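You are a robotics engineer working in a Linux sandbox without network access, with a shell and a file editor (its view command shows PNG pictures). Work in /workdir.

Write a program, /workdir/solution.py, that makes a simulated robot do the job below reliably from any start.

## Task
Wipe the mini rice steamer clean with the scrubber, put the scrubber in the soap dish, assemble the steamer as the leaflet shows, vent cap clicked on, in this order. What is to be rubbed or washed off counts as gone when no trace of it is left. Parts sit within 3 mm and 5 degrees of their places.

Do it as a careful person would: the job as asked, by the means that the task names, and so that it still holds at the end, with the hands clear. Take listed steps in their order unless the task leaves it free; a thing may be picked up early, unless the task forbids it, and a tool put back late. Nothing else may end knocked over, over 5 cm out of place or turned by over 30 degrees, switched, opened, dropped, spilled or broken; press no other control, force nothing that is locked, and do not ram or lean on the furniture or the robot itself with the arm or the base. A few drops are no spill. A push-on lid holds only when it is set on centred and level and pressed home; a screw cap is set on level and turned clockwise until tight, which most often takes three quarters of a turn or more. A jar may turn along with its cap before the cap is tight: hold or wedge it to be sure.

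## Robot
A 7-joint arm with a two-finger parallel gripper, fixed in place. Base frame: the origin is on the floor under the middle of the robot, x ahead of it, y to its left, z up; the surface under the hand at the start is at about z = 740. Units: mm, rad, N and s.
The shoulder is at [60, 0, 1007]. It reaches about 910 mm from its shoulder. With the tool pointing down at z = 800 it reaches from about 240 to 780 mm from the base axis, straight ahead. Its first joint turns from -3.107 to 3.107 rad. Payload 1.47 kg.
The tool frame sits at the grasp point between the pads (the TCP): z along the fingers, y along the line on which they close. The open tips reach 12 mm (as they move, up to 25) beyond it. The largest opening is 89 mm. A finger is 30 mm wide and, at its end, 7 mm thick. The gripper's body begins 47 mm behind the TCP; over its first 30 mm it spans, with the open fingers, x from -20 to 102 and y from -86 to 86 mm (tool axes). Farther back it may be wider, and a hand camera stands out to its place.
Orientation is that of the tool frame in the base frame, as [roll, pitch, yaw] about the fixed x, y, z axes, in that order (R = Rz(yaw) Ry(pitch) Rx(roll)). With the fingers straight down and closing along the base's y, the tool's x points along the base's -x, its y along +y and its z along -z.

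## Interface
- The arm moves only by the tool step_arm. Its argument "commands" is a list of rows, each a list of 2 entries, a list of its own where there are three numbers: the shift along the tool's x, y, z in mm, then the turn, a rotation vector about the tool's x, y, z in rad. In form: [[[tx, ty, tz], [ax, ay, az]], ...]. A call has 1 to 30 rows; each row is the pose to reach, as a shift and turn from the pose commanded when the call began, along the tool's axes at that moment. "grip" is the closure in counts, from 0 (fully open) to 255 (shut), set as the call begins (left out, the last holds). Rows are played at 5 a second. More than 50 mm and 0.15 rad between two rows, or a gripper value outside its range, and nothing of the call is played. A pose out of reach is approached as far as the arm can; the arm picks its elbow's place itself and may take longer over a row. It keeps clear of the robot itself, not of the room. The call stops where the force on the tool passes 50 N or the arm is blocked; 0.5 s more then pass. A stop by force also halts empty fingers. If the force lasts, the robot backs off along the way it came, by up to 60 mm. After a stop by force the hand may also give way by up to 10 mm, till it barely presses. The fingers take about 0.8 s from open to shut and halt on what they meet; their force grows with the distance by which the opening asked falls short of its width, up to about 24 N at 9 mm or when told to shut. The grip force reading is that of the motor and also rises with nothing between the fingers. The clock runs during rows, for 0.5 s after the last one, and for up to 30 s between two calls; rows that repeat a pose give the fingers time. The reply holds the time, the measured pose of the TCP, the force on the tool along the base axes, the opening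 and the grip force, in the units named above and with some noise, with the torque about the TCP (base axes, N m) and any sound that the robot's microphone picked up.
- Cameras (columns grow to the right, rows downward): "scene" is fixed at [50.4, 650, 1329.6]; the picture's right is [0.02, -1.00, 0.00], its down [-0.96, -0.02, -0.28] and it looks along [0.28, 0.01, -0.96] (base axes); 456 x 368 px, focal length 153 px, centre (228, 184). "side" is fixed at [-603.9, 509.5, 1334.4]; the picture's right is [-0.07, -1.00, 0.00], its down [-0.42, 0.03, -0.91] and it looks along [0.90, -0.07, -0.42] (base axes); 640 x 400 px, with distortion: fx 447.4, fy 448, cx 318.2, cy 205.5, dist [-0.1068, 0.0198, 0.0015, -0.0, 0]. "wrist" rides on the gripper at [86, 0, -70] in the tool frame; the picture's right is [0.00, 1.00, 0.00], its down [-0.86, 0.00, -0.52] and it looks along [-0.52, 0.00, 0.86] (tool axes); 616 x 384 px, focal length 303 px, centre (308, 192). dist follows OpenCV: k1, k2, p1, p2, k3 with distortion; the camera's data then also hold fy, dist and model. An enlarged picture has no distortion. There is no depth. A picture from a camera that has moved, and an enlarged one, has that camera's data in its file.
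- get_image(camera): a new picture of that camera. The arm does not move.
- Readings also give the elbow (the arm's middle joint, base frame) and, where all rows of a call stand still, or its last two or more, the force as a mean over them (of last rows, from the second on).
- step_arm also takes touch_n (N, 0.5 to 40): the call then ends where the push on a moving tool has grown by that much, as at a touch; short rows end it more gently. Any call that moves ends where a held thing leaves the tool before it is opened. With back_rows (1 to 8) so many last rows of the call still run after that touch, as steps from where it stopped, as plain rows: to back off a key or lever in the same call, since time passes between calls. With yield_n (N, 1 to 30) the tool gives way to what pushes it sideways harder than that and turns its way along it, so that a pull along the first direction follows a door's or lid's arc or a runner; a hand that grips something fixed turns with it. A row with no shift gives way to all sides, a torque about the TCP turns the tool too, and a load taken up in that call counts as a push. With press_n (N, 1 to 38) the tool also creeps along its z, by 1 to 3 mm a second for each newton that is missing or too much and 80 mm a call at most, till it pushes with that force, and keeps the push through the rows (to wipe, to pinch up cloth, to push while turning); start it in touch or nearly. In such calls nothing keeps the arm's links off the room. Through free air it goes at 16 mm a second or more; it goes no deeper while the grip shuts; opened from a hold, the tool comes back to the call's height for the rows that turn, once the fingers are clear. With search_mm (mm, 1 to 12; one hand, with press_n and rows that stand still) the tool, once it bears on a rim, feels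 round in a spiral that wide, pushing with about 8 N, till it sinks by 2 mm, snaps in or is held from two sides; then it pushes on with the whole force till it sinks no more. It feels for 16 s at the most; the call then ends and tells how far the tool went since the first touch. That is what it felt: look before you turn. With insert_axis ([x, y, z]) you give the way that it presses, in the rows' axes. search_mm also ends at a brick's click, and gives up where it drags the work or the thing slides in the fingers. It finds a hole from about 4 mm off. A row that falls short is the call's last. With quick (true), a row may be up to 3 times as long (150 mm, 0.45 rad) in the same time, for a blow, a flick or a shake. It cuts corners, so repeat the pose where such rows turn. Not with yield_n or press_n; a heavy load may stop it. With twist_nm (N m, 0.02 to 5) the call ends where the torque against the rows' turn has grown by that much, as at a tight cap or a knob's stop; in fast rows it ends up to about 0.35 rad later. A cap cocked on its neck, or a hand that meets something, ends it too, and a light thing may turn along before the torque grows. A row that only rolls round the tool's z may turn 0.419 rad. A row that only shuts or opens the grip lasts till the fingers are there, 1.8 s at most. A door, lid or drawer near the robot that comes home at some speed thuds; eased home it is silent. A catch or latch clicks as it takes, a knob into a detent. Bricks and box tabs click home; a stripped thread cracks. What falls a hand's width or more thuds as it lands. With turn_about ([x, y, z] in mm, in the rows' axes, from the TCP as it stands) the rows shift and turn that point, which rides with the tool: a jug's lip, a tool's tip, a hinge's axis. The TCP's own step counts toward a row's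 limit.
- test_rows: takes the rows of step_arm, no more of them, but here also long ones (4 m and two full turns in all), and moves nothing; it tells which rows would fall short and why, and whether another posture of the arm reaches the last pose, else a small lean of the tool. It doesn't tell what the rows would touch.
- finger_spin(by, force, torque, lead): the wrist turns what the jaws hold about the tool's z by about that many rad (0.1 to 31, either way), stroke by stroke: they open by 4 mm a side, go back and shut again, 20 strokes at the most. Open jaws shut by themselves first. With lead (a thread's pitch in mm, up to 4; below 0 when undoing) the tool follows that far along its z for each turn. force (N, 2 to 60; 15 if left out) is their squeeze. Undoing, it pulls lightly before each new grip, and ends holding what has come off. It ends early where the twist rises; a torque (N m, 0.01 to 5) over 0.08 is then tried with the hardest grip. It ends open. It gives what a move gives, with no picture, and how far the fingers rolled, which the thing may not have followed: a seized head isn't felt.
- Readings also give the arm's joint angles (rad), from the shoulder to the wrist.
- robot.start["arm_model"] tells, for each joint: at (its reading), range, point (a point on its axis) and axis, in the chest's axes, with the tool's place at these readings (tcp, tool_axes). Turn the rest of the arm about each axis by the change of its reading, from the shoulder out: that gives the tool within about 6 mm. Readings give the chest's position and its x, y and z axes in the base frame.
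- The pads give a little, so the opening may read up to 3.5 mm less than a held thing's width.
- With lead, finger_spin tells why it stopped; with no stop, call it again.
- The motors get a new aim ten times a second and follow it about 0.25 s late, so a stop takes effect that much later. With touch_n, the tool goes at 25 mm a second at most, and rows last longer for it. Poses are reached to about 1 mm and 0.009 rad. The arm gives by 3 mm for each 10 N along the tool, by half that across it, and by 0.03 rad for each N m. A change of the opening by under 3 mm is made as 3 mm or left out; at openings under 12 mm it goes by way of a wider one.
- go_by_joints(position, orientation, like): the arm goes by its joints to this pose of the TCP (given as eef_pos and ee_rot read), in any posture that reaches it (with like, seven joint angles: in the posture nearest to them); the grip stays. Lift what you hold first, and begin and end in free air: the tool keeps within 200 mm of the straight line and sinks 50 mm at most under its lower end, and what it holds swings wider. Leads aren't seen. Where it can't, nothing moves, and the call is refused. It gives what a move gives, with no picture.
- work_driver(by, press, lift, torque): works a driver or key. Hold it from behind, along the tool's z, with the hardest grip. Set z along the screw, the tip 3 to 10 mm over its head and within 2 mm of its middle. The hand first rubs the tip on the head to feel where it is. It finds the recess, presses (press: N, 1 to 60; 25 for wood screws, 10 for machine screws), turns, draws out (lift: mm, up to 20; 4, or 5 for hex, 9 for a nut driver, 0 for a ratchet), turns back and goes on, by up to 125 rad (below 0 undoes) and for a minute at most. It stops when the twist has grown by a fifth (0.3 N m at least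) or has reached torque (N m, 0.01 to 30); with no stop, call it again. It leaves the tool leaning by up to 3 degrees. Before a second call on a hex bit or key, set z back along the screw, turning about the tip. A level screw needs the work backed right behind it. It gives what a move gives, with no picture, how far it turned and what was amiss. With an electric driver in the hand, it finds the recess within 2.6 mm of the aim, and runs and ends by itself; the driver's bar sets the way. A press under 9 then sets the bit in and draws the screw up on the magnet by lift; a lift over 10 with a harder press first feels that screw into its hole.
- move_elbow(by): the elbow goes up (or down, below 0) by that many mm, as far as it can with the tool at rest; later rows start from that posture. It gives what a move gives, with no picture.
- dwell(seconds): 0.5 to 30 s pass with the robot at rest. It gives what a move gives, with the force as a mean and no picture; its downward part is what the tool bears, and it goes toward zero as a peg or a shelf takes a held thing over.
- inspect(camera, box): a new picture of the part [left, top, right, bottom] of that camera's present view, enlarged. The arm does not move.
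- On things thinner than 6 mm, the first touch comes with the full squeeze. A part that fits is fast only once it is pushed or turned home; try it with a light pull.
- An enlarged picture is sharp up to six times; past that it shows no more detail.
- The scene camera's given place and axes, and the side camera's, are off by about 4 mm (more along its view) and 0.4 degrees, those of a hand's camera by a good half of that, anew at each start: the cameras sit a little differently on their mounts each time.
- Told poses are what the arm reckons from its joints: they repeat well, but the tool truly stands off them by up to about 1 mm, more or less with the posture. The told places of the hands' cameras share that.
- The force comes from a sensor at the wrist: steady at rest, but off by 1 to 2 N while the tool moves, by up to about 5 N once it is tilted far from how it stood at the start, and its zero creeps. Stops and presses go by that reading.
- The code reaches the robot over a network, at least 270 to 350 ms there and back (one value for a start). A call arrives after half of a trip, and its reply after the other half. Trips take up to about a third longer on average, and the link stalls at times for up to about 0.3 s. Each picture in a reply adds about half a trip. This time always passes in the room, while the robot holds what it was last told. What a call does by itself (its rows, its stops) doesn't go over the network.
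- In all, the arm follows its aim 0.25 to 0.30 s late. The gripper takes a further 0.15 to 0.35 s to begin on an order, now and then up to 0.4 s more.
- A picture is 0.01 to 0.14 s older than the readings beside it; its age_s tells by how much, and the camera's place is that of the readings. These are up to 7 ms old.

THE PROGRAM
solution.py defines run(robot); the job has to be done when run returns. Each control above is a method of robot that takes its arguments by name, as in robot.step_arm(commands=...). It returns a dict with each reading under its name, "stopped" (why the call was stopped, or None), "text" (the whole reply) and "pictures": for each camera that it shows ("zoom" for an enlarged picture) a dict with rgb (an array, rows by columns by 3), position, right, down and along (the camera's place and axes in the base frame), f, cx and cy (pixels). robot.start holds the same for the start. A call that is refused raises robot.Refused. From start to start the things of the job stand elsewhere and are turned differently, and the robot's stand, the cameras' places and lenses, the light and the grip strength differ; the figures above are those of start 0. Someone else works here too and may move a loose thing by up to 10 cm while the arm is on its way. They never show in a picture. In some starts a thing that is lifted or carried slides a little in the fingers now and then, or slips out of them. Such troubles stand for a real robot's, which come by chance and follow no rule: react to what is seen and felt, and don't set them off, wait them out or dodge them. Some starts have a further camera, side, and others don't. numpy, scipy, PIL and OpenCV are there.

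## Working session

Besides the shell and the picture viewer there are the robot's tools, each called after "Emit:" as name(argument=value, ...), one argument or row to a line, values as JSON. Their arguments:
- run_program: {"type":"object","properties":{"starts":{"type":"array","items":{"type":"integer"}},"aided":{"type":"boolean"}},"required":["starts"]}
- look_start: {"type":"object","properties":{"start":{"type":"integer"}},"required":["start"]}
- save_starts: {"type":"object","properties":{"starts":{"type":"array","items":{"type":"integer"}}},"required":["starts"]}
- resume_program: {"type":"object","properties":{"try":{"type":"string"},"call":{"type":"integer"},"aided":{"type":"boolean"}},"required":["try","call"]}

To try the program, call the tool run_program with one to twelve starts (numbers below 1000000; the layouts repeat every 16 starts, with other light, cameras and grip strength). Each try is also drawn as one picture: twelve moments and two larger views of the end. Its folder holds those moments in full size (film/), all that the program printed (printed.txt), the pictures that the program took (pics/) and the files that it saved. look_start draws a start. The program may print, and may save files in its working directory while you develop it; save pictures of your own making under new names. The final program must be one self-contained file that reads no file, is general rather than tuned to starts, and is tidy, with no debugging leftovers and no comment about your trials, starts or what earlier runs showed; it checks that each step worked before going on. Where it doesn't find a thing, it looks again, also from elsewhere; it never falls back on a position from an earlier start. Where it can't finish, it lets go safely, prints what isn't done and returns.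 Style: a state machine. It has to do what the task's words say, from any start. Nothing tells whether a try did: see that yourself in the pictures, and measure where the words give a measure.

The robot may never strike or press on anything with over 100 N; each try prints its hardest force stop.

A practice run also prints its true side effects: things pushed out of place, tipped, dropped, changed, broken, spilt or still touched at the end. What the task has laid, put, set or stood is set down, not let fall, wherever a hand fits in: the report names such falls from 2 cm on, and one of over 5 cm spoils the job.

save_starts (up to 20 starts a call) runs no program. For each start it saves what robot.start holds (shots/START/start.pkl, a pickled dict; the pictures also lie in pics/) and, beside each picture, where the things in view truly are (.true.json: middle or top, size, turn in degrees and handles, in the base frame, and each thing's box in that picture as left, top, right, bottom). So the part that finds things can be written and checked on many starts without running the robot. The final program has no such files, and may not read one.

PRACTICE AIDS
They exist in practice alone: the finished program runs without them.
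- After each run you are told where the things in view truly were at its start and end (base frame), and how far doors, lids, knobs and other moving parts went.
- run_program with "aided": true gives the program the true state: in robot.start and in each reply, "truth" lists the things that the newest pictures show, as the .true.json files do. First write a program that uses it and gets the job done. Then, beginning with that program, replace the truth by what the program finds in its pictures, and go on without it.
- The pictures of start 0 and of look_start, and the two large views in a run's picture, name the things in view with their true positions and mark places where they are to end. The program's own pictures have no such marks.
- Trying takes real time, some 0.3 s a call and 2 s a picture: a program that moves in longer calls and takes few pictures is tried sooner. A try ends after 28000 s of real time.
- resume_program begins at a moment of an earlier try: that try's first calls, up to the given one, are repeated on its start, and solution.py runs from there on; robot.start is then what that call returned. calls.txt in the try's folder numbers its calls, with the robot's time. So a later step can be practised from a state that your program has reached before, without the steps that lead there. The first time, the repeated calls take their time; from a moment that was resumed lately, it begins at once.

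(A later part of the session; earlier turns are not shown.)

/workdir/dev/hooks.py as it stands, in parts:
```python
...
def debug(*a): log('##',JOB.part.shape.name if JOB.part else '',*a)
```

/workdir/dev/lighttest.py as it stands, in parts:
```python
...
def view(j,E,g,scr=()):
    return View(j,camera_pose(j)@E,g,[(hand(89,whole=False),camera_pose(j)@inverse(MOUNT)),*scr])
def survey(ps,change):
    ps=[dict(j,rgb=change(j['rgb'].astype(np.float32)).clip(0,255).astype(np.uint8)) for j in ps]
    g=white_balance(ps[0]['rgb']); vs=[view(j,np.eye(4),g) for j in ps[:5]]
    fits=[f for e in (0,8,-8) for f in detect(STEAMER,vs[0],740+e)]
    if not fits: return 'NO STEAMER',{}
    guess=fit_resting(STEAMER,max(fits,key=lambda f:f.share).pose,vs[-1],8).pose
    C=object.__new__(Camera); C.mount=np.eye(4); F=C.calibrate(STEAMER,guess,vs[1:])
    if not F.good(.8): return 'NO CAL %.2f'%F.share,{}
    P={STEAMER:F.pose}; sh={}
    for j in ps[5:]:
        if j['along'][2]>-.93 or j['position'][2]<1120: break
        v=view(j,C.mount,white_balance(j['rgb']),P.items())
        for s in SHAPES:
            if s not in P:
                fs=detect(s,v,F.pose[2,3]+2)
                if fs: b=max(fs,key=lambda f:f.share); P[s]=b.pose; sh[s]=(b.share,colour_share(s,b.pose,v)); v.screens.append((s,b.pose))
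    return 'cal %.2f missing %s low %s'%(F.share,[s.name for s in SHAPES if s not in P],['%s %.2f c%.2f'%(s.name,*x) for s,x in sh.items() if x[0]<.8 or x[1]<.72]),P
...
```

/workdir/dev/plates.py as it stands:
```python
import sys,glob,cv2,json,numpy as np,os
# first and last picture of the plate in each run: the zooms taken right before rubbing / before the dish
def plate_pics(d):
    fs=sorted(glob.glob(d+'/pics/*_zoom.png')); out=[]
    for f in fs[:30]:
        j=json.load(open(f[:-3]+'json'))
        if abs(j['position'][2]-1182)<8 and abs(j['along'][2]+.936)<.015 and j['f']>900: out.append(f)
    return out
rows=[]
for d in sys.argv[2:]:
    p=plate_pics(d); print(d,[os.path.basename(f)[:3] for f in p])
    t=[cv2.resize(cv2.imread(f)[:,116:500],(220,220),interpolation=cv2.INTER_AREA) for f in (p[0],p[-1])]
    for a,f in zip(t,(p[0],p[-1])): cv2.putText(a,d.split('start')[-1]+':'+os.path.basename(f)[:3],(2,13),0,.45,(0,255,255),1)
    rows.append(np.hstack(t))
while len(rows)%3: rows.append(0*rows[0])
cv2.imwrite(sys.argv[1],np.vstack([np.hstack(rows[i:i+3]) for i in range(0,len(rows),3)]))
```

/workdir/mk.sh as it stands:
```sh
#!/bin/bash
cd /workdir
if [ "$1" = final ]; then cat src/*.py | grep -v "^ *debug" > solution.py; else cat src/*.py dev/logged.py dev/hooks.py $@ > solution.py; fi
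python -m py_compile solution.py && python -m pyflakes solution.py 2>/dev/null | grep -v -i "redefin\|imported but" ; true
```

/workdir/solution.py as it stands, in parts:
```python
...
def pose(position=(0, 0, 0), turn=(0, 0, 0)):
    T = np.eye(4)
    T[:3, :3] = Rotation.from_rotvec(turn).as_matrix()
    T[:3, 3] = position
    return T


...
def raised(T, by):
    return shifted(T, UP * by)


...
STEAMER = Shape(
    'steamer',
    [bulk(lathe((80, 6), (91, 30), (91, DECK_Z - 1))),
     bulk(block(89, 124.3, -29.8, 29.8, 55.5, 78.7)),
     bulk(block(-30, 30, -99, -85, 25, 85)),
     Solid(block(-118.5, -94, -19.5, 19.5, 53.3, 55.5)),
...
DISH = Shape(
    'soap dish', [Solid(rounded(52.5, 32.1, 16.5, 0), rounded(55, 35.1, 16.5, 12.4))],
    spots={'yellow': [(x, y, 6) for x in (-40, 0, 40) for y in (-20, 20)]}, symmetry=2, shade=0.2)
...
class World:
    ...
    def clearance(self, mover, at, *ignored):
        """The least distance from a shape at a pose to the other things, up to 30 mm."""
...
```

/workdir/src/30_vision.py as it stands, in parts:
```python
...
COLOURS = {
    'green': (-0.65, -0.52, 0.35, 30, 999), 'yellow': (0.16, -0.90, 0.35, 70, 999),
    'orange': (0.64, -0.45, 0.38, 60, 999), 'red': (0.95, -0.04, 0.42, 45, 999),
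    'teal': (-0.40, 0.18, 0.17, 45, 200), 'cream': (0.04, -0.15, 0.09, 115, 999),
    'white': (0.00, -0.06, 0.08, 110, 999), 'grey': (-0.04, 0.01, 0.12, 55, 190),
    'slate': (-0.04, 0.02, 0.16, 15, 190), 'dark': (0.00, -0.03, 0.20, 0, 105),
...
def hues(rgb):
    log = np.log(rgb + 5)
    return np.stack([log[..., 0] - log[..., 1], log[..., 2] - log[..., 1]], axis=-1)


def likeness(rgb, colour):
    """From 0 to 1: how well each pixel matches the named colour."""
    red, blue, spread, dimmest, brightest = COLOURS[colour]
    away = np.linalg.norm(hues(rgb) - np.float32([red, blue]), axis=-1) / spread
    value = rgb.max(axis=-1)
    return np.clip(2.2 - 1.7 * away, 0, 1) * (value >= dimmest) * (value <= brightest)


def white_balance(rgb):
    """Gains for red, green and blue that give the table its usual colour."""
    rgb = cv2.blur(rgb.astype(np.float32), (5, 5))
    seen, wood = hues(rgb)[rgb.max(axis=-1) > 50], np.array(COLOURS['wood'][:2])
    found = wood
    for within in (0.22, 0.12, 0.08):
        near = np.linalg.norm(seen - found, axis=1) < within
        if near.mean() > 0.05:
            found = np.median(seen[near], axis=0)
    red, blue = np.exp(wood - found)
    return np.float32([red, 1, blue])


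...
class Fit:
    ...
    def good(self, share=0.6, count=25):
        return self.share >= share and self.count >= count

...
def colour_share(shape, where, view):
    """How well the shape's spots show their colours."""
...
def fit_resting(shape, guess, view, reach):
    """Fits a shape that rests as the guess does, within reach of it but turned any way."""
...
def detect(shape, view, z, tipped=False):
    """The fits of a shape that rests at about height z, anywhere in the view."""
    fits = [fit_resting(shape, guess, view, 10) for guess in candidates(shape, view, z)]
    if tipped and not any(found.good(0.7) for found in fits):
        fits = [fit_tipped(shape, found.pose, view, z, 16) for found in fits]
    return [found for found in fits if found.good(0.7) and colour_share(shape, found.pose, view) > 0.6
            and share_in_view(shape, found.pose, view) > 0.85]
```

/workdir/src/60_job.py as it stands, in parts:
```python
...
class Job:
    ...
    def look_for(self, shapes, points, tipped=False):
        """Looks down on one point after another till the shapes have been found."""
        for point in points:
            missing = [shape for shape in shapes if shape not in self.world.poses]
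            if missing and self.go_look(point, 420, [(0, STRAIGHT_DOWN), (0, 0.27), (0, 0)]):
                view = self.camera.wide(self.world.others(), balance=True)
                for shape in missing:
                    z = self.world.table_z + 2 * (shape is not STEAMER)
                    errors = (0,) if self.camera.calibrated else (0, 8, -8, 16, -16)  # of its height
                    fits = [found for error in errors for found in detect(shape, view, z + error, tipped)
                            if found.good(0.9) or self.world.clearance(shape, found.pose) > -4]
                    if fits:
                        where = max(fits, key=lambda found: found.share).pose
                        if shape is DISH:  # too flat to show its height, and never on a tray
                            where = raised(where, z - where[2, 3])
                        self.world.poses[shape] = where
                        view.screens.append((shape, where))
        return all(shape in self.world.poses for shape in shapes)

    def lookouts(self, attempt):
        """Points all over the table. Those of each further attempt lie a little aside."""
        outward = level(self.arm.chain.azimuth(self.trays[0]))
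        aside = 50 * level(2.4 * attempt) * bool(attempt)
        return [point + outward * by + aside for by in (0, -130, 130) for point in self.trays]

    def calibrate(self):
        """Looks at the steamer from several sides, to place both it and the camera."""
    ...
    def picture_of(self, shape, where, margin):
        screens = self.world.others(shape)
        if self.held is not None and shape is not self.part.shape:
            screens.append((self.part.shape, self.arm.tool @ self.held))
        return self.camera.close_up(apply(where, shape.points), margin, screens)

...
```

View /workdir/v/a.png

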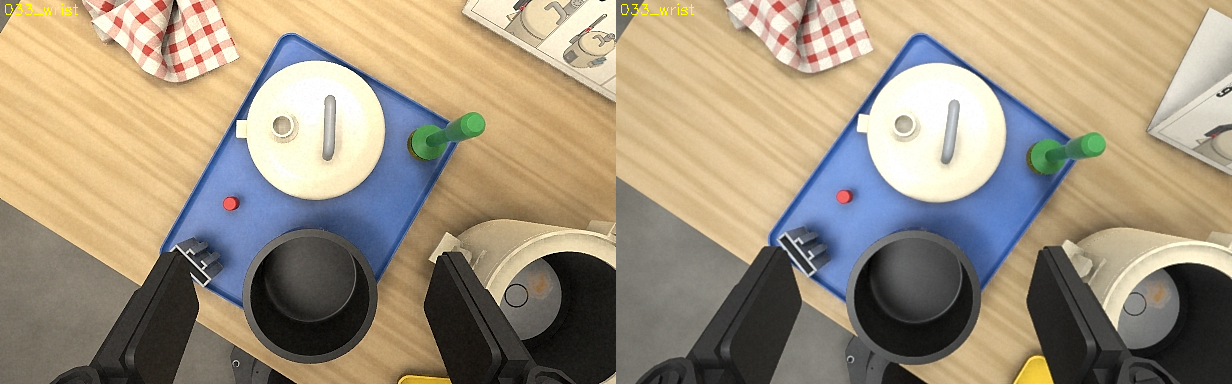

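```bash
cd /workdir; python - <<'E'
def edit(p,*pairs):
    s=open(p).read()
    for a,b in pairs:
        assert s.count(a)==1,a; s=s.replace(a,b)
    open(p,'w').write(s)
edit('src/30_vision.py',
('''    value = rgb.max(axis=-1)
    return np.clip(2.2''','''    if colour in ('cream', 'white'):  # in a glare, these lose their hue
        away *= rgb[..., 1] < 242
    value = rgb.max(axis=-1)
    return np.clip(2.2'''),
('''    """Gains for red, green and blue that give the table its usual colour."""
    rgb = cv2.blur(rgb.astype(np.float32), (5, 5))
    seen, wood = hues(rgb)[rgb.max(axis=-1) > 50], np.array(COLOURS['wood'][:2])
    found = wood
    for within in (0.22, 0.12, 0.08):
        near = np.linalg.norm(seen - found, axis=1) < within
        if near.mean() > 0.05:
            found = np.median(seen[near], axis=0)
    red, blue = np.exp(wood - found)
    return np.float32([red, 1, blue])
''','''    """Gains for red, green and blue that give the table and the trays their usual colours."""
    rgb = cv2.blur(rgb.astype(np.float32), (5, 5))[::4, ::4]
    seen = hues(rgb)[rgb.max(axis=-1) > 50]

    def near(colour, cast, within):
        return np.linalg.norm(seen - COLOURS[colour][:2] - cast, axis=1) < within

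    def likelihood(cast):
        return ((near('wood', cast, 0.07).mean() + 0.01) * (near('blue', cast, 0.22).mean() + 0.01)
                * np.exp(-(cast @ cast) / 0.08))

    cast = max(np.stack(np.meshgrid(*[np.linspace(-0.3, 0.3, 13)] * 2), axis=-1).reshape(-1, 2),
               key=likelihood)
    for within in 0.12, 0.08:
        table = near('wood', cast, within)
        if table.mean() > 0.05:
            cast = np.median(seen[table], axis=0) - COLOURS['wood'][:2]
    return np.exp(-np.float32([cast[0], 0, cast[1]]))
'''),
('''    """The fits of a shape that rests at about height z, anywhere in the view."""''',
 '''    """The likely fits of a shape that rests at about height z, anywhere in the view."""'''),
("if found.good(0.7) and colour_share(shape, found.pose, view) > 0.6","if found.good(0.55) and colour_share(shape, found.pose, view) > 0.6"))
edit('src/60_job.py',
('''                for shape in missing:
                    z = self.world.table_z + 2 * (shape is not STEAMER)
                    errors = (0,) if self.camera.calibrated else (0, 8, -8, 16, -16)  # of its height
                    fits = [found for error in errors for found in detect(shape, view, z + error, tipped)
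                            if found.good(0.9) or self.world.clearance(shape, found.pose) > -4]
                    if fits:
                        where = max(fits, key=lambda found: found.share).pose
                        if shape is DISH:  # too flat to show its height, and never on a tray
                            where = raised(where, z - where[2, 3])
                        self.world.poses[shape] = where
                        view.screens.append((shape, where))
        return all(shape in self.world.poses for shape in shapes)
''','''                for shape in missing:
                    self.spot(shape, view, tipped)
        return all(shape in self.world.poses for shape in shapes)

    def spot(self, shape, view, tipped):
        """Notes the pose of a shape if it is in the view. In doubt, an enlarged picture decides."""
        z = self.world.table_z + 2 * (shape is not STEAMER)
        errors = (0,) if self.camera.calibrated else (0, 8, -8, 16, -16)  # of the camera's height
        fits = [found for error in errors for found in detect(shape, view, z + error, tipped)
                if found.good(0.9) or self.world.clearance(shape, found.pose) > -4]
        if fits:
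            found = max(fits, key=lambda found: found.share)
            if not found.good(0.7):
                found = fit_resting(shape, found.pose, self.picture_of(shape, found.pose, 15), 6)
                debug('doubtful', shape.name, round(found.share, 2), found.pose[:3, 3].round(0))
            if found.good(0.7):
                too_high = found.pose[2, 3] - z if shape is DISH else 0  # it is never on a tray
                self.world.poses[shape] = raised(found.pose, -too_high)
                view.screens.append((shape, self.world.poses[shape]))
'''))
E
./mk.sh final; awk 'length>110' solution.py
sed -i 's/fs=detect(s,v,F.pose\[2,3\]+2)/fs=[f for f in detect(s,v,F.pose[2,3]+2) if f.good(.7)]/; s/CH={/CH={"darker":lambda a:a*.72,"brighter":lambda a:a*1.27,"warmer":lambda a:a*[1.1,1,.9],/' dev/lighttest.py
(OMP_NUM_THREADS=1 timeout 570 python dev/lighttest.py 123459:darker 111:darker 104:darker 23:warm,warmer 110:warm > /tmp/c1.txt 2>&1 &  OMP_NUM_THREADS=1 timeout 570 python dev/lighttest.py 19:bright,brighter 9:bright,brighter 55:brighter 48:brighter 31338:cool > /tmp/c2.txt 2>&1; wait); cat /tmp/c1.txt /tmp/c2.txt
```

```text
runs/041_start123459 cal 0.93 missing [] low ['sealing ring 1.00 c0.72', 'drip cup 0.77 c1.00', 'valve 0.72 c1.00']
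    darker NO STEAMER []
runs/044_start111 cal 0.94 missing [] low ['paddle holder 0.76 c1.00']
    darker NO STEAMER []
runs/044_start104 cal 0.92 missing [] low ['valve 0.72 c1.00', 'drip cup 0.73 c1.00']
    darker cal 0.92 missing ['basket', 'paddle', 'drip cup'] low ['valve 0.75 c1.00'] []
runs/021_start23 cal 0.93 missing [] low ['lid 0.80 c0.96']
    warm cal 0.93 missing [] low ['lid 0.79 c0.79'] []
    warmer cal 0.93 missing ['lid'] low [] []
runs/044_start110 cal 0.94 missing [] low ['drip cup 0.74 c1.00', 'valve 0.72 c1.00']
    warm cal 0.94 missing [] low ['pot 0.94 c0.69', 'sealing ring 1.00 c0.71', 'drip cup 0.74 c1.00', 'valve 0.72 c1.00'] []
runs/020_start19 cal 0.95 missing [] low ['lid 0.78 c0.95', 'drip cup 0.80 c1.00', 'valve 0.74 c0.99', 'paddle holder 0.77 c0.83']
    bright cal 0.95 missing [] low ['lid 0.78 c0.95', 'valve 0.74 c0.95', 'paddle holder 0.76 c1.00'] []
    brighter cal 0.95 missing [] low ['sealing ring 1.00 c0.72', 'drip cup 0.80 c1.00', 'valve 0.74 c0.95', 'paddle holder 0.76 c1.00'] []
runs/018_start9 cal 0.95 missing [] low ['lid 0.78 c0.95', 'valve 0.77 c1.00']
    bright cal 0.95 missing [] low ['lid 0.79 c0.97', 'valve 0.79 c1.00', 'paddle holder 0.78 c1.00'] []
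    brighter cal 0.93 missing [] low ['valve 0.80 c1.00'] ['valve off 7']
runs/031_start55 cal 0.95 missing [] low ['lid 0.78 c0.96']
    brighter cal 0.95 missing ['vent cap'] low [] []
runs/025_start48 cal 0.95 missing ['paddle holder'] low ['drip cup 0.78 c1.00']
    brighter cal 0.94 missing [] low ['drip cup 0.79 c1.00'] []
runs/041_start31338 cal 0.92 missing ['paddle holder'] low ['drip cup 0.73 c1.00', 'valve 0.73 c1.00']
    cool cal 0.92 missing [] low ['drip cup 0.73 c1.00', 'valve 0.74 c1.00'] []
```

```bash
cd /workdir; ./mk.sh
```

```text
(no output)
```

Emit:
run_program(
  starts=[5121,10000,231122,58323,700004,8885,64646,412007,15160,99001,270010,33339],
  aided=true,
)

```text
start 5121: the program ran to its end; ended at 799 s after 411 calls; force stops 0; side effects: none; picture: runs/046_start5121/film.png
truly, at the start (base frame, mm): scrubber middle [549.0, 252.0, 809.0], turned 85.0 degrees; mini rice steamer middle [470.0, 65.0, 812.0], turned -90.0 degrees; wand dish top [277.0, 95.0, 744.0], turned 52.0 degrees; mini steamer pot middle [322.0, 321.0, 787.0], turned 85.0 degrees; steam basket middle [330.0, -294.0, 761.0], turned 90.0 degrees; sealing ring middle [511.0, -198.0, 752.0], turned 90.0 degrees; mini steamer lid middle [500.0, 401.0, 776.0], turned 23.0 degrees; steam valve middle [368.0, 457.0, 754.0], turned 85.0 degrees; drip cup middle [286.0, -38.0, 764.0], turned -147.0 degrees; paddle holder middle [289.0, 461.0, 771.0], turned -20.0 degrees; mini rice paddle middle [511.0, -338.0, 750.0], turned 39.0 degrees; vent cap middle [373.0, -174.0, 757.0], turned 90.0 degrees
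truly, at the end (base frame, mm): scrubber middle [278.0, 95.0, 809.0], turned 125.0 degrees; mini rice steamer middle [470.0, 65.0, 812.0], turned -90.0 degrees; wand dish top [277.0, 95.0, 744.0], turned 52.0 degrees; mini steamer pot middle [469.0, 66.0, 829.0], turned -21.0 degrees; steam basket middle [470.0, 68.0, 858.0], turned 150.0 degrees; sealing ring middle [470.0, 67.0, 870.0], turned 119.0 degrees; mini steamer lid middle [476.0, 67.0, 903.0], turned -91.0 degrees; steam valve middle [511.0, 66.0, 911.0], turned 60.0 degrees; drip cup middle [469.0, -40.0, 824.0], turned -91.0 degrees; paddle holder middle [470.0, 175.0, 823.0], turned -91.0 degrees; mini rice paddle middle [470.0, 180.0, 880.0], turned -91.0 degrees; vent cap middle [511.0, 67.0, 915.0], turned 135.0 degrees; dish tray middle [422.0, 367.0, 746.0], turned -95.0 degrees; soap dish middle [277.0, 95.0, 747.0], turned 52.0 degrees; leaflet middle [773.0, 1.0, 873.0], turned -83.0 degrees
The steamer is clean and assembled.

start 10000: the program ran to its end; ended at 852 s after 436 calls; force stops 0; side effects: none; picture: runs/046_start10000/film.png
truly, at the start (base frame, mm): scrubber middle [350.0, 709.0, 809.0], turned 135.0 degrees; mini rice steamer middle [396.0, 485.0, 812.0], turned -40.0 degrees; wand dish top [257.0, 344.0, 744.0], turned -133.0 degrees; mini steamer pot middle [151.0, 579.0, 787.0], turned 135.0 degrees; steam basket middle [561.0, 122.0, 761.0], turned 134.0 degrees; sealing ring middle [619.0, 320.0, 752.0], turned -46.0 degrees; mini steamer lid middle [205.0, 767.0, 776.0], turned 73.0 degrees; steam valve middle [76.0, 702.0, 754.0], turned 135.0 degrees; drip cup middle [332.0, 267.0, 764.0], turned -31.0 degrees; paddle holder middle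 [23.0, 644.0, 771.0], turned 30.0 degrees; mini rice paddle middle [722.0, 217.0, 750.0], turned 84.0 degrees; vent cap middle [508.0, 238.0, 757.0], turned 134.0 degrees
truly, at the end (base frame, mm): scrubber middle [256.0, 346.0, 809.0], turned -168.0 degrees; mini rice steamer middle [396.0, 485.0, 812.0], turned -40.0 degrees; wand dish top [257.0, 344.0, 744.0], turned -133.0 degrees; mini steamer pot middle [392.0, 487.0, 829.0], turned 66.0 degrees; steam basket middle [394.0, 488.0, 858.0], turned 167.0 degrees; sealing ring middle [392.0, 486.0, 870.0], turned -10.0 degrees; mini steamer lid middle [398.0, 492.0, 903.0], turned -40.0 degrees; steam valve middle [421.0, 519.0, 911.0], turned 96.0 degrees; drip cup middle [476.0, 418.0, 824.0], turned -39.0 degrees; paddle holder middle [312.0, 555.0, 823.0], turned -40.0 degrees; mini rice paddle middle [308.0, 557.0, 880.0], turned -40.0 degrees; vent cap middle [420.0, 519.0, 915.0], turned 174.0 degrees; dish tray middle [180.0, 685.0, 746.0], turned -45.0 degrees; soap dish middle [257.0, 344.0, 747.0], turned -133.0 degrees; leaflet middle [684.0, 663.0, 873.0], turned -33.0 degrees
The steamer is clean and assembled.

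start 231122: the program ran to its end; ended at 876 s after 457 calls; force stops 0; side effects: none; picture: runs/046_start231122/film.png
truly, at the start (base frame, mm): scrubber middle [598.0, 208.0, 809.0], turned 90.0 degrees; mini rice steamer middle [522.0, 12.0, 812.0], turned -97.0 degrees; wand dish top [335.0, 10.0, 744.0], turned -90.0 degrees; mini steamer pot middle [365.0, 255.0, 787.0], turned 90.0 degrees; steam basket middle [373.0, -355.0, 761.0], turned 90.0 degrees; sealing ring middle [555.0, -261.0, 752.0], turned 90.0 degrees; mini steamer lid middle [535.0, 351.0, 776.0], turned 28.0 degrees; steam valve middle [398.0, 395.0, 754.0], turned 90.0 degrees; drip cup middle [328.0, -125.0, 764.0], turned 18.0 degrees; paddle holder middle [319.0, 392.0, 771.0], turned -15.0 degrees; mini rice paddle middle [554.0, -401.0, 750.0], turned 39.0 degrees; vent cap middle [417.0, -235.0, 757.0], turned 90.0 degrees
truly, at the end (base frame, mm): scrubber middle [335.0, 10.0, 809.0], turned -44.0 degrees; mini rice steamer middle [522.0, 12.0, 812.0], turned -97.0 degrees; wand dish top [335.0, 10.0, 744.0], turned -90.0 degrees; mini steamer pot middle [521.0, 16.0, 829.0], turned -7.0 degrees; steam basket middle [522.0, 15.0, 858.0], turned 143.0 degrees; sealing ring middle [521.0, 15.0, 870.0], turned 128.0 degrees; mini steamer lid middle [528.0, 14.0, 903.0], turned -97.0 degrees; steam valve middle [563.0, 9.0, 911.0], turned 38.0 degrees; drip cup middle [508.0, -93.0, 824.0], turned -97.0 degrees; paddle holder middle [534.0, 121.0, 823.0], turned -97.0 degrees; mini rice paddle middle [535.0, 125.0, 880.0], turned -97.0 degrees; vent cap middle [563.0, 10.0, 916.0], turned 128.0 degrees; dish tray middle [460.0, 310.0, 746.0],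 turned -90.0 degrees; leaflet middle [838.0, 122.0, 873.0], turned -75.0 degrees; soap dish middle [335.0, 10.0, 747.0], turned -90.0 degrees
pick (sealing ring): stopped in row 4: the held thing left the tool; the commanded pose is now the measured one
pick (paddle): stopped in row 5: the held thing left the tool; the commanded pose is now the measured one
The steamer is clean and assembled.

start 58323: the program ran to its end; ended at 864 s after 436 calls; force stops 0; side effects: none; picture: runs/046_start58323/film.png
truly, at the start (base frame, mm): scrubber middle [369.0, 650.0, 809.0], turned 137.0 degrees; mini rice steamer middle [424.0, 438.0, 812.0], turned -45.0 degrees; wand dish top [304.0, 305.0, 744.0], turned 162.0 degrees; mini steamer pot middle [176.0, 511.0, 787.0], turned 137.0 degrees; steam basket middle [580.0, 64.0, 761.0], turned 133.0 degrees; sealing ring middle [649.0, 257.0, 752.0], turned 133.0 degrees; mini steamer lid middle [221.0, 701.0, 776.0], turned 75.0 degrees; steam valve middle [96.0, 630.0, 754.0], turned 137.0 degrees; drip cup middle [400.0, 228.0, 764.0], turned -140.0 degrees; paddle holder middle [45.0, 570.0, 771.0], turned 32.0 degrees; mini rice paddle middle [743.0, 153.0, 750.0], turned 81.0 degrees; vent cap middle [481.0, 131.0, 757.0], turned -14.0 degrees; soap dish middle [304.0, 305.0, 747.0], turned 162.0 degrees
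truly, at the end (base frame, mm): scrubber middle [305.0, 305.0, 809.0], turned -146.0 degrees; mini rice steamer middle [424.0, 438.0, 812.0], turned -45.0 degrees; wand dish top [305.0, 305.0, 744.0], turned 162.0 degrees; mini steamer pot middle [422.0, 440.0, 829.0], turned 63.0 degrees; steam basket middle [422.0, 440.0, 858.0], turned -180.0 degrees; sealing ring middle [421.0, 440.0, 870.0], turned 162.0 degrees; mini steamer lid middle [427.0, 446.0, 903.0], turned -45.0 degrees; steam valve middle [452.0, 472.0, 911.0], turned 91.0 degrees; drip cup middle [498.0, 364.0, 824.0], turned 135.0 degrees; paddle holder middle [345.0, 516.0, 823.0], turned -45.0 degrees; mini rice paddle middle [342.0, 518.0, 880.0], turned -45.0 degrees; vent cap middle [452.0, 471.0, 915.0], turned 31.0 degrees; dish tray middle [200.0, 618.0, 746.0], turned -43.0 degrees; soap dish middle [305.0, 305.0, 747.0], turned 162.0 degrees; leaflet middle [677.0, 740.0, 873.0], turned -43.0 degrees
The steamer is clean and assembled.

start 700004: the program ran to its end; ended at 776 s after 405 calls; force stops 0; side effects: none; picture: runs/046_start700004/film.png
truly, at the start (base frame, mm): scrubber middle [338.0, 627.0, 809.0], turned 131.0 degrees; mini rice steamer middle [419.0, 446.0, 812.0], turned -46.0 degrees; wand dish top [342.0, 274.0, 744.0], turned 156.0 degrees; mini steamer pot middle [131.0, 510.0, 787.0], turned 131.0 degrees; steam basket middle [571.0, 83.0, 761.0], turned 135.0 degrees; sealing ring middle [631.0, 278.0, 752.0], turned 135.0 degrees; mini steamer lid middle [196.0, 694.0, 776.0], turned 69.0 degrees; steam valve middle [64.0, 638.0, 754.0], turned 131.0 degrees; drip cup middle [448.0, 158.0, 768.0], turned 35.0 degrees; paddle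 holder middle [7.0, 583.0, 771.0], turned 26.0 degrees; mini rice paddle middle [730.0, 179.0, 750.0], turned 83.0 degrees; vent cap middle [516.0, 198.0, 757.0], turned 135.0 degrees
truly, at the end (base frame, mm): scrubber middle [341.0, 274.0, 809.0], turned 51.0 degrees; mini rice steamer middle [419.0, 446.0, 812.0], turned -46.0 degrees; wand dish top [342.0, 274.0, 744.0], turned 156.0 degrees; mini steamer pot middle [417.0, 447.0, 829.0], turned 55.0 degrees; steam basket middle [419.0, 447.0, 858.0], turned 179.0 degrees; sealing ring middle [417.0, 447.0, 870.0], turned 164.0 degrees; mini steamer lid middle [422.0, 452.0, 903.0], turned -46.0 degrees; steam valve middle [447.0, 477.0, 911.0], turned 89.0 degrees; drip cup middle [492.0, 370.0, 824.0], turned -46.0 degrees; paddle holder middle [343.0, 525.0, 823.0], turned -46.0 degrees; mini rice paddle middle [341.0, 529.0, 880.0], turned -46.0 degrees; vent cap middle [447.0, 477.0, 915.0], turned 164.0 degrees; dish tray middle [167.0, 614.0, 746.0], turned -49.0 degrees; soap dish middle [342.0, 274.0, 747.0], turned 156.0 degrees
The steamer is clean and assembled.

start 8885: the program ran to its end; ended at 845 s after 418 calls; force stops 0; side effects: none; picture: runs/046_start8885/film.png
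truly, at the start (base frame, mm): scrubber middle [541.0, 105.0, 809.0], turned 91.0 degrees; mini rice steamer middle [451.0, -85.0, 812.0], turned -92.0 degrees; wand dish top [276.0, -47.0, 744.0], turned -76.0 degrees; mini steamer pot middle [307.0, 149.0, 787.0], turned 91.0 degrees; steam basket middle [327.0, -447.0, 761.0], turned 87.0 degrees; sealing ring middle [513.0, -363.0, 752.0], turned 87.0 degrees; mini steamer lid middle [476.0, 248.0, 776.0], turned 29.0 degrees; steam valve middle [338.0, 290.0, 754.0], turned 91.0 degrees; drip cup middle [296.0, -197.0, 764.0], turned 99.0 degrees; paddle holder middle [260.0, 285.0, 771.0], turned -14.0 degrees; mini rice paddle middle [505.0, -503.0, 750.0], turned 36.0 degrees; vent cap middle [350.0, -333.0, 757.0], turned -126.0 degrees; dish tray middle [401.0, 206.0, 746.0], turned -89.0 degrees
truly, at the end (base frame, mm): scrubber middle [275.0, -47.0, 809.0], turned -60.0 degrees; mini rice steamer middle [451.0, -85.0, 812.0], turned -92.0 degrees; wand dish top [276.0, -47.0, 744.0], turned -76.0 degrees; mini steamer pot middle [451.0, -83.0, 829.0], turned 14.0 degrees; steam basket middle [452.0, -82.0, 858.0], turned 130.0 degrees; sealing ring middle [451.0, -82.0, 870.0], turned 115.0 degrees; mini steamer lid middle [457.0, -83.0, 903.0], turned -92.0 degrees; steam valve middle [493.0, -84.0, 911.0], turned 29.0 degrees; drip cup middle [447.0, -189.0, 824.0], turned 88.0 degrees; paddle holder middle [454.0, 25.0, 823.0], turned -92.0 degrees; mini rice paddle middle [454.0, 29.0, 880.0], turned -92.0 degrees; vent cap middle [492.0, -84.0, 915.0], turned -98.0 degrees; dish tray middle [401.0, 206.0, 746.0], turned -89.0 degrees; soap dish middle [276.0, -47.0, 747.0], turned -76.0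 degrees; leaflet middle [774.0, -76.0, 873.0], turned -91.0 degrees
The steamer is clean and assembled.

start 64646: the program ran to its end; ended at 927 s after 460 calls; force stops 0; side effects: none; picture: runs/046_start64646/film.png
truly, at the start (base frame, mm): scrubber middle [546.0, 150.0, 809.0], turned 88.0 degrees; mini rice steamer middle [472.0, -35.0, 812.0], turned -87.0 degrees; wand dish top [280.0, -13.0, 744.0], turned -15.0 degrees; mini steamer pot middle [315.0, 207.0, 787.0], turned 88.0 degrees; steam basket middle [330.0, -398.0, 761.0], turned 85.0 degrees; sealing ring middle [519.0, -319.0, 752.0], turned 85.0 degrees; mini steamer lid middle [489.0, 296.0, 776.0], turned 26.0 degrees; steam valve middle [354.0, 345.0, 754.0], turned 88.0 degrees; drip cup middle [322.0, -233.0, 768.0], turned 52.0 degrees; paddle holder middle [275.0, 345.0, 771.0], turned -17.0 degrees; mini rice paddle middle [507.0, -459.0, 750.0], turned 33.0 degrees; vent cap middle [383.0, -283.0, 757.0], turned 85.0 degrees; soap dish middle [280.0, -13.0, 747.0], turned -15.0 degrees
truly, at the end (base frame, mm): scrubber middle [280.0, -12.0, 809.0], turned 135.0 degrees; mini rice steamer middle [472.0, -35.0, 812.0], turned -87.0 degrees; wand dish top [280.0, -13.0, 744.0], turned -15.0 degrees; mini steamer pot middle [471.0, -32.0, 829.0], turned -12.0 degrees; steam basket middle [472.0, -31.0, 858.0], turned 147.0 degrees; sealing ring middle [472.0, -33.0, 870.0], turned 117.0 degrees; mini steamer lid middle [479.0, -32.0, 903.0], turned -88.0 degrees; steam valve middle [514.0, -31.0, 911.0], turned 48.0 degrees; drip cup middle [477.0, -139.0, 824.0], turned 92.0 degrees; paddle holder middle [466.0, 75.0, 823.0], turned -87.0 degrees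; mini rice paddle middle [465.0, 80.0, 880.0], turned -86.0 degrees; vent cap middle [514.0, -31.0, 915.0], turned 117.0 degrees; dish tray middle [413.0, 258.0, 746.0], turned -92.0 degrees; soap dish middle [280.0, -13.0, 747.0], turned -15.0 degrees; leaflet middle [779.0, -21.0, 873.0], turned -79.0 degrees
pick (pot): the pot is no longer where it was
place (vent cap): it does not go into its place
pick (paddle): stopped in row 4: the held thing left the tool; the commanded pose is now the measured one
The steamer is clean and assembled.

start 412007: the program ran to its end; ended at 785 s after 424 calls; force stops 0; side effects: none; picture: runs/046_start412007/film.png
truly, at the start (base frame, mm): scrubber middle [637.0, 195.0, 809.0], turned 88.0 degrees; mini rice steamer middle [514.0, 14.0, 812.0], turned -87.0 degrees; wand dish top [347.0, 52.0, 744.0], turned -94.0 degrees; mini steamer pot middle [406.0, 251.0, 787.0], turned 88.0 degrees; steam basket middle [367.0, -349.0, 761.0], turned 90.0 degrees; sealing ring middle [548.0, -254.0, 752.0], turned 90.0 degrees; mini steamer lid middle [579.0, 341.0, 776.0], turned 26.0 degrees; steam valve middle [444.0, 390.0, 754.0], turned 88.0 degrees; drip cup middle [352.0, -121.0, 764.0], turned 137.0 degrees; paddle holder middle [365.0, 389.0, 771.0], turned -17.0 degrees; mini rice paddle middle [548.0, -394.0, 750.0], turned 39.0 degrees; vent cap middle [395.0, -235.0, 757.0], turned 7.0 degrees; soap dish middle [347.0, 52.0, 747.0], turned -94.0 degrees; dish tray middle [465.0, -294.0, 746.0], turned -90.0 degrees
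truly, at the end (base frame, mm): scrubber middle [347.0, 52.0, 809.0], turned 129.0 degrees; mini rice steamer middle [514.0, 14.0, 812.0], turned -87.0 degrees; wand dish top [347.0, 52.0, 744.0], turned -94.0 degrees; mini steamer pot middle [513.0, 17.0, 829.0], turned 1.0 degrees; steam basket middle [513.0, 17.0, 858.0], turned 138.0 degrees; sealing ring middle [512.0, 16.0, 870.0], turned 107.0 degrees; mini steamer lid middle [520.0, 16.0, 903.0], turned -87.0 degrees; steam valve middle [555.0, 18.0, 911.0], turned 11.0 degrees; drip cup middle [518.0, -91.0, 824.0], turned 93.0 degrees; paddle holder middle [508.0, 124.0, 823.0], turned -87.0 degrees; mini rice paddle middle [507.0, 128.0, 880.0], turned -86.0 degrees; vent cap middle [554.0, 18.0, 915.0], turned 24.0 degrees; soap dish middle [347.0, 52.0, 747.0], turned -94.0 degrees; dish tray middle [503.0, 303.0, 746.0], turned -92.0 degrees; leaflet middle [842.0, -85.0, 873.0], turned -88.0 degrees
pick (valve): the valve is no longer where it was
The steamer is clean and assembled.

start 15160: the program ran to its end; ended at 877 s after 447 calls; force stops 0; side effects: none; picture: runs/046_start15160/film.png
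truly, at the start (base frame, mm): scrubber middle [282.0, 625.0, 809.0], turned 127.0 degrees; mini rice steamer middle [353.0, 438.0, 812.0], turned -45.0 degrees; wand dish top [257.0, 283.0, 744.0], turned 46.0 degrees; mini steamer pot middle [67.0, 522.0, 787.0], turned 127.0 degrees; steam basket middle [514.0, 82.0, 761.0], turned 133.0 degrees; sealing ring middle [583.0, 275.0, 752.0], turned 133.0 degrees; mini steamer lid middle [145.0, 701.0, 776.0], turned 65.0 degrees; steam valve middle [10.0, 654.0, 754.0], turned 127.0 degrees; drip cup middle [386.0, 198.0, 768.0], turned -33.0 degrees; paddle holder middle [-51.0, 604.0, 771.0], turned 22.0 degrees; mini rice paddle middle [678.0, 172.0, 750.0], turned 81.0 degrees; vent cap middle [475.0, 198.0, 757.0], turned -49.0 degrees
truly, at the end (base frame, mm): scrubber middle [258.0, 284.0, 809.0], turned -162.0 degrees; mini rice steamer middle [353.0, 438.0, 812.0], turned -45.0 degrees; wand dish top [257.0, 283.0, 744.0], turned 46.0 degrees; mini steamer pot middle [351.0, 440.0, 829.0], turned 38.0 degrees; steam basket middle [351.0, 442.0, 858.0], turned 173.0 degrees; sealing ring middle [351.0, 440.0, 870.0], turned 165.0 degrees; mini steamer lid middle [356.0, 444.0, 903.0], turned -45.0 degrees; steam valve middle [381.0, 469.0, 911.0], turned 95.0 degrees; drip cup middle [427.0, 364.0, 824.0], turned -45.0 degrees; paddle holder middle [275.0, 516.0, 823.0], turned -45.0 degrees; mini rice paddle middle [271.0, 519.0, 880.0], turned -45.0 degrees; vent cap middle [380.0, 469.0, 915.0], turned -19.0 degrees; dish tray middle [110.0, 623.0, 746.0], turned -53.0 degrees; soap dish middle [257.0, 283.0, 747.0], turned 46.0 degrees; leaflet middle [600.0, 670.0, 873.0], turned -53.0 degrees
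pick (valve): the valve is no longer where it was
The steamer is clean and assembled.

start 99001: the program ran to its end; ended at 790 s after 415 calls; force stops 0; side effects: none; picture: runs/046_start99001/film.png
truly, at the start (base frame, mm): scrubber middle [348.0, 634.0, 809.0], turned 133.0 degrees; mini rice steamer middle [411.0, 431.0, 812.0], turned -45.0 degrees; wand dish top [299.0, 317.0, 744.0], turned -43.0 degrees; mini steamer pot middle [145.0, 509.0, 787.0], turned 133.0 degrees; steam basket middle [571.0, 67.0, 761.0], turned 133.0 degrees; sealing ring middle [651.0, 249.0, 752.0], turned 133.0 degrees; mini steamer lid middle [204.0, 695.0, 776.0], turned 71.0 degrees; steam valve middle [74.0, 634.0, 754.0], turned 133.0 degrees; drip cup middle [442.0, 176.0, 768.0], turned 131.0 degrees; paddle holder middle [19.0, 578.0, 771.0], turned 28.0 degrees; mini rice paddle middle [734.0, 158.0, 750.0], turned 81.0 degrees; vent cap middle [521.0, 185.0, 757.0], turned 133.0 degrees; soap dish middle [299.0, 317.0, 747.0], turned -43.0 degrees; dish tray middle [606.0, 174.0, 746.0], turned -47.0 degrees
truly, at the end (base frame, mm): scrubber middle [300.0, 317.0, 809.0], turned -178.0 degrees; mini rice steamer middle [411.0, 431.0, 812.0], turned -45.0 degrees; wand dish top [299.0, 317.0, 744.0], turned -43.0 degrees; mini steamer pot middle [409.0, 432.0, 829.0], turned 58.0 degrees; steam basket middle [411.0, 432.0, 858.0], turned 158.0 degrees; sealing ring middle [409.0, 433.0, 870.0], turned 162.0 degrees; mini steamer lid middle [414.0, 437.0, 903.0], turned -44.0 degrees; steam valve middle [438.0, 462.0, 911.0], turned 91.0 degrees; drip cup middle [485.0, 357.0, 824.0], turned 136.0 degrees; paddle holder middle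 [332.0, 509.0, 823.0], turned -45.0 degrees; mini rice paddle middle [330.0, 512.0, 880.0], turned -45.0 degrees; vent cap middle [438.0, 462.0, 915.0], turned 178.0 degrees; dish tray middle [177.0, 614.0, 746.0], turned -47.0 degrees; soap dish middle [299.0, 317.0, 747.0], turned -43.0 degrees; leaflet middle [720.0, 587.0, 873.0], turned -38.0 degrees
The steamer is clean and assembled.

start 270010: the program ran to its end; ended at 837 s after 434 calls; force stops 0; side effects: none; picture: runs/046_start270010/film.png
truly, at the start (base frame, mm): scrubber middle [276.0, 641.0, 809.0], turned 135.0 degrees; mini rice steamer middle [339.0, 454.0, 812.0], turned 44.0 degrees; wand dish top [227.0, 297.0, 744.0], turned 121.0 degrees; mini steamer pot middle [78.0, 509.0, 787.0], turned 135.0 degrees; steam basket middle [510.0, 72.0, 761.0], turned 135.0 degrees; sealing ring middle [571.0, 268.0, 752.0], turned 135.0 degrees; mini steamer lid middle [130.0, 697.0, 776.0], turned 73.0 degrees; steam valve middle [2.0, 631.0, 754.0], turned 135.0 degrees; drip cup middle [391.0, 288.0, 764.0], turned 135.0 degrees; paddle holder middle [-51.0, 573.0, 771.0], turned 30.0 degrees; mini rice paddle middle [670.0, 169.0, 750.0], turned 84.0 degrees; vent cap middle [456.0, 188.0, 757.0], turned 135.0 degrees; soap dish middle [227.0, 297.0, 747.0], turned 121.0 degrees
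truly, at the end (base frame, mm): scrubber middle [227.0, 297.0, 809.0], turned -164.0 degrees; mini rice steamer middle [339.0, 454.0, 812.0], turned 44.0 degrees; wand dish top [227.0, 297.0, 744.0], turned 121.0 degrees; mini steamer pot middle [337.0, 452.0, 829.0], turned 135.0 degrees; steam basket middle [339.0, 452.0, 858.0], turned 179.0 degrees; sealing ring middle [337.0, 452.0, 870.0], turned 179.0 degrees; mini steamer lid middle [333.0, 457.0, 903.0], turned 45.0 degrees; steam valve middle [308.0, 480.0, 911.0], turned 106.0 degrees; drip cup middle [415.0, 526.0, 824.0], turned -136.0 degrees; paddle holder middle [260.0, 377.0, 823.0], turned 44.0 degrees; mini rice paddle middle [256.0, 374.0, 880.0], turned 44.0 degrees; vent cap middle [308.0, 481.0, 915.0], turned 166.0 degrees; soap dish middle [227.0, 297.0, 747.0], turned 121.0 degrees; dish tray middle [106.0, 615.0, 746.0], turned -45.0 degrees; dish tray middle [540.0, 181.0, 746.0], turned -45.0 degrees
The steamer is clean and assembled.

start 33339: the program ran to its end; ended at 862 s after 444 calls; force stops 0; side effects: none; picture: runs/046_start33339/film.png
truly, at the start (base frame, mm): scrubber middle [276.0, 641.0, 809.0], turned 135.0 degrees; mini rice steamer middle [341.0, 451.0, 812.0], turned -43.0 degrees; wand dish top [197.0, 342.0, 744.0], turned 125.0 degrees; mini steamer pot middle [78.0, 509.0, 787.0], turned 135.0 degrees; steam basket middle [508.0, 49.0, 761.0], turned -116.0 degrees; sealing ring middle [566.0, 271.0, 752.0], turned 135.0 degrees; mini steamer lid middle [130.0, 697.0, 776.0], turned 73.0 degrees; steam valve middle [2.0, 631.0, 754.0], turned 135.0 degrees; drip cup middle [298.0, 226.0, 764.0], turned -142.0 degrees; paddle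 holder middle [-51.0, 573.0, 771.0], turned 30.0 degrees; mini rice paddle middle [666.0, 172.0, 750.0], turned 84.0 degrees; vent cap middle [382.0, 128.0, 757.0], turned 40.0 degrees
truly, at the end (base frame, mm): scrubber middle [196.0, 342.0, 809.0], turned -174.0 degrees; mini rice steamer middle [341.0, 451.0, 812.0], turned -43.0 degrees; wand dish top [197.0, 342.0, 744.0], turned 125.0 degrees; mini steamer pot middle [338.0, 452.0, 829.0], turned 47.0 degrees; steam basket middle [338.0, 454.0, 858.0], turned -53.0 degrees; sealing ring middle [339.0, 452.0, 870.0], turned 168.0 degrees; mini steamer lid middle [343.0, 457.0, 903.0], turned -43.0 degrees; steam valve middle [368.0, 483.0, 911.0], turned 108.0 degrees; drip cup middle [417.0, 379.0, 824.0], turned 137.0 degrees; paddle holder middle [260.0, 525.0, 823.0], turned -43.0 degrees; mini rice paddle middle [256.0, 527.0, 880.0], turned -43.0 degrees; vent cap middle [367.0, 482.0, 915.0], turned 88.0 degrees; dish tray middle [106.0, 615.0, 746.0], turned -45.0 degrees; soap dish middle [197.0, 342.0, 747.0], turned 125.0 degrees; leaflet middle [537.0, 712.0, 873.0], turned -42.0 degrees
pick (drip cup): the drip cup is no longer where it was
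The steamer is clean and assembled.
```

```bash
cd /workdir; grep -H "doubtful" runs/046_*/log.txt; grep -n -B14 -A16 "does not go into" runs/046_start64646/log.txt | cut -c1-200 | head -60; rm -f v/a.png; python dev/plates.py v/a.png runs/046_start*; ls v | head -50
```

```text
runs/046_start15160/log.txt:##  doubtful drip cup 0.75 [387. 197. 743.]
runs/046_start5121/log.txt:##  doubtful lid 0.55 [507. 407. 732.]
runs/046_start8885/log.txt:##  doubtful lid 0.63 [479. 248. 737.]
runs/046_start8885/log.txt:##  doubtful lid 0.71 [481. 242. 745.]
410-  279 553s step_arm {'commands': 2} [513.2, -31.0, 980.2] F [-0.2, -0.5, -0.1] M [0.07, -0.02, 0.01] gap 37.6 gf 27.6   
411-  280 555s dwell {'seconds': 0.5} [513.2, -31.0, 980.3] F [-0.1, -0.4, -0.3] M [0.05, -0.01, 0.0] gap 37.6 gf 27.5   
412-  281 inspect {'camera': 'wrist', 'box': [172, 41, 475, 326]}
413-FIT 081_measure_base_lid 0.84 n89 [471.1 -32.3 902.4] y-87.9 t0.0 d [-0.1  0.1  0.2] [ 0.   0.  -0.1] T [478.0, -32.0, 903.0] y-88.0 t0 z[871.0, 934.0]
414-  282 inspect {'camera': 'wrist', 'box': [219, 165, 401, 351]}
415-FIT 082_measure_held_cap 0.99 n181 [512.5 -30.9 960.2] y32.5 t0.3 d [-0.1 -0.   0.2] [-0.1 -0.2 -0. ] T [513.0, -31.0, 961.0] y118.0 t0 z[947.0, 975.0]
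416-  283 557s step_arm {'commands': 2} [513.3, -30.9, 960.7] F [-0.2, -0.5, -0.2] M [0.08, -0.02, 0.0] gap 37.6 gf 28.2   
417-  284 559s dwell {'seconds': 0.5} [513.3, -30.8, 960.8] F [-0.1, -0.5, -0.1] M [0.08, 0.0, 0.0] gap 37.6 gf 27.7   
418-  285 inspect {'camera': 'wrist', 'box': [219, 165, 401, 351]}
419-FIT 083_measure_held_cap 0.88 n180 [512.6 -30.6 940.8] y32.0 t0.1 d [ 0.1  0.  -0.1] [-0.1  0.1 -0. ] T [513.0, -31.0, 941.0] y117.0 t0 z[928.0, 955.0]
420-  286 inspect {'camera': 'wrist', 'box': [162, 44, 493, 354]}
421-FIT 084_measure_base_lid 0.76 n95 [471.1 -32.3 902.4] y-87.9 t0.0 d [ 0.  0. -0.] [0. 0. 0.] T [478.0, -32.0, 903.0] y-88.0 t0 z[871.0, 934.0]
422-  287 563s step_arm {'commands': 11, 'touch_n': 4} [513.9, -30.7, 943.7] F [0.0, -0.4, -0.5] M [0.06, 0.01, 0.0] gap 37.6 gf 27.1 q [-0.13 -0.02  0.06  2.13  0.    1.03  0.16] STOP stopped in row 
423-## vent cap short by 9.6
424:!! Trouble('it does not go into its place')
425:>> place (vent cap): it does not go into its place
426-== recover vent cap call 287
427-  288 564s dwell {'seconds': 0.5} [514.0, -30.8, 943.9] F [0.0, -0.3, -0.6] M [0.06, 0.01, 0.01] gap 37.6 gf 28.0   
428-== place vent cap call 288
429-  289 566s step_arm {'commands': 2} [513.5, -30.9, 980.6] F [-0.2, -0.3, -0.5] M [0.05, -0.01, 0.0] gap 37.6 gf 27.2   
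430-  290 567s dwell {'seconds': 0.5} [514.0, -31.0, 980.5] F [-0.2, -0.5, -0.5] M [0.08, -0.02, 0.0] gap 37.6 gf 27.7   
431-  291 inspect {'camera': 'wrist', 'box': [174, 41, 477, 326]}
432-FIT 085_measure_base_lid 0.82 n89 [471.8 -32.3 902.7] y-87.9 t0.0 d [ 0.7 -0.1  0.3] [ 0.  0. -0.] T [479.0, -32.0, 903.0] y-88.0 t0 z[871.0, 934.0]
433-  292 inspect {'camera': 'wrist', 'box': [219, 165, 401, 351]}
434-FIT 086_measure_held_cap 1.00 n180 [513.3 -30.8 960.4] y32.0 t0.2 d [-0.1 -0.   0.1] [ 0.  -0.1 -0. ] T [514.0, -31.0, 961.0] y117.0 t0 z[947.0, 975.0]
435-  293 570s step_arm {'commands': 2} [514.3, -31.1, 962.1] F [0.1, -0.2, 0.1] M [0.03, 0.0, 0.01] gap 37.6 gf 27.6   
436-  294 571s dwell {'seconds': 0.5} [513.9, -31.1, 961.6] F [0.0, -0.2, -0.3] M [0.04, -0.01, 0.01] gap 37.6 gf 27.8   
437-  295 inspect {'camera': 'wrist', 'box': [219, 165, 401, 351]}
438-FIT 087_measure_held_cap 0.91 n180 [513.4 -31.  941.6] y32.0 t0.5 d [ 0.1  0.  -0.1] [-0.1  0.1 -0. ] T [514.0, -31.0, 942.0] y117.0 t0 z[928.0, 956.0]
439-  296 inspect {'camera': 'wrist', 'box': [162, 45, 492, 354]}
440-FIT 088_measure_base_lid 0.73 n94 [471.4 -32.4 902.6] y-88.0 t0.0 d [-0.5 -0.1 -0. ] [ 0.   0.  -0.1] T [479.0, -32.0, 903.0] y-88.0 t0 z[871.0, 934.0]
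441-  297 574s step_arm {'commands': 1} [513.9, -30.9, 961.1] F [-0.1, -0.2, -0.4] M [0.04, -0.01, 0.0] gap 37.6 gf 27.2   
runs/046_start10000 ['069', '089', '109']
runs/046_start15160 ['069', '089', '109']
runs/046_start231122 ['058', '078', '099']
runs/046_start270010 ['059', '078', '098']
runs/046_start33339 ['075', '095', '114']
runs/046_start412007 ['060', '080', '100']
runs/046_start5121 ['060', '079', '099']
runs/046_start58323 ['073', '093', '112']
runs/046_start64646 ['061', '081', '101']
runs/046_start700004 ['060', '080', '100']
runs/046_start8885 ['069', '089', '108']
runs/046_start99001 ['064', '084', '104']
a.png
b.png
f1.txt
f2.txt
final_a.py
scene0.png
scene1.png
side0.png
side1.png
wrist0.png
wrist1.png
```

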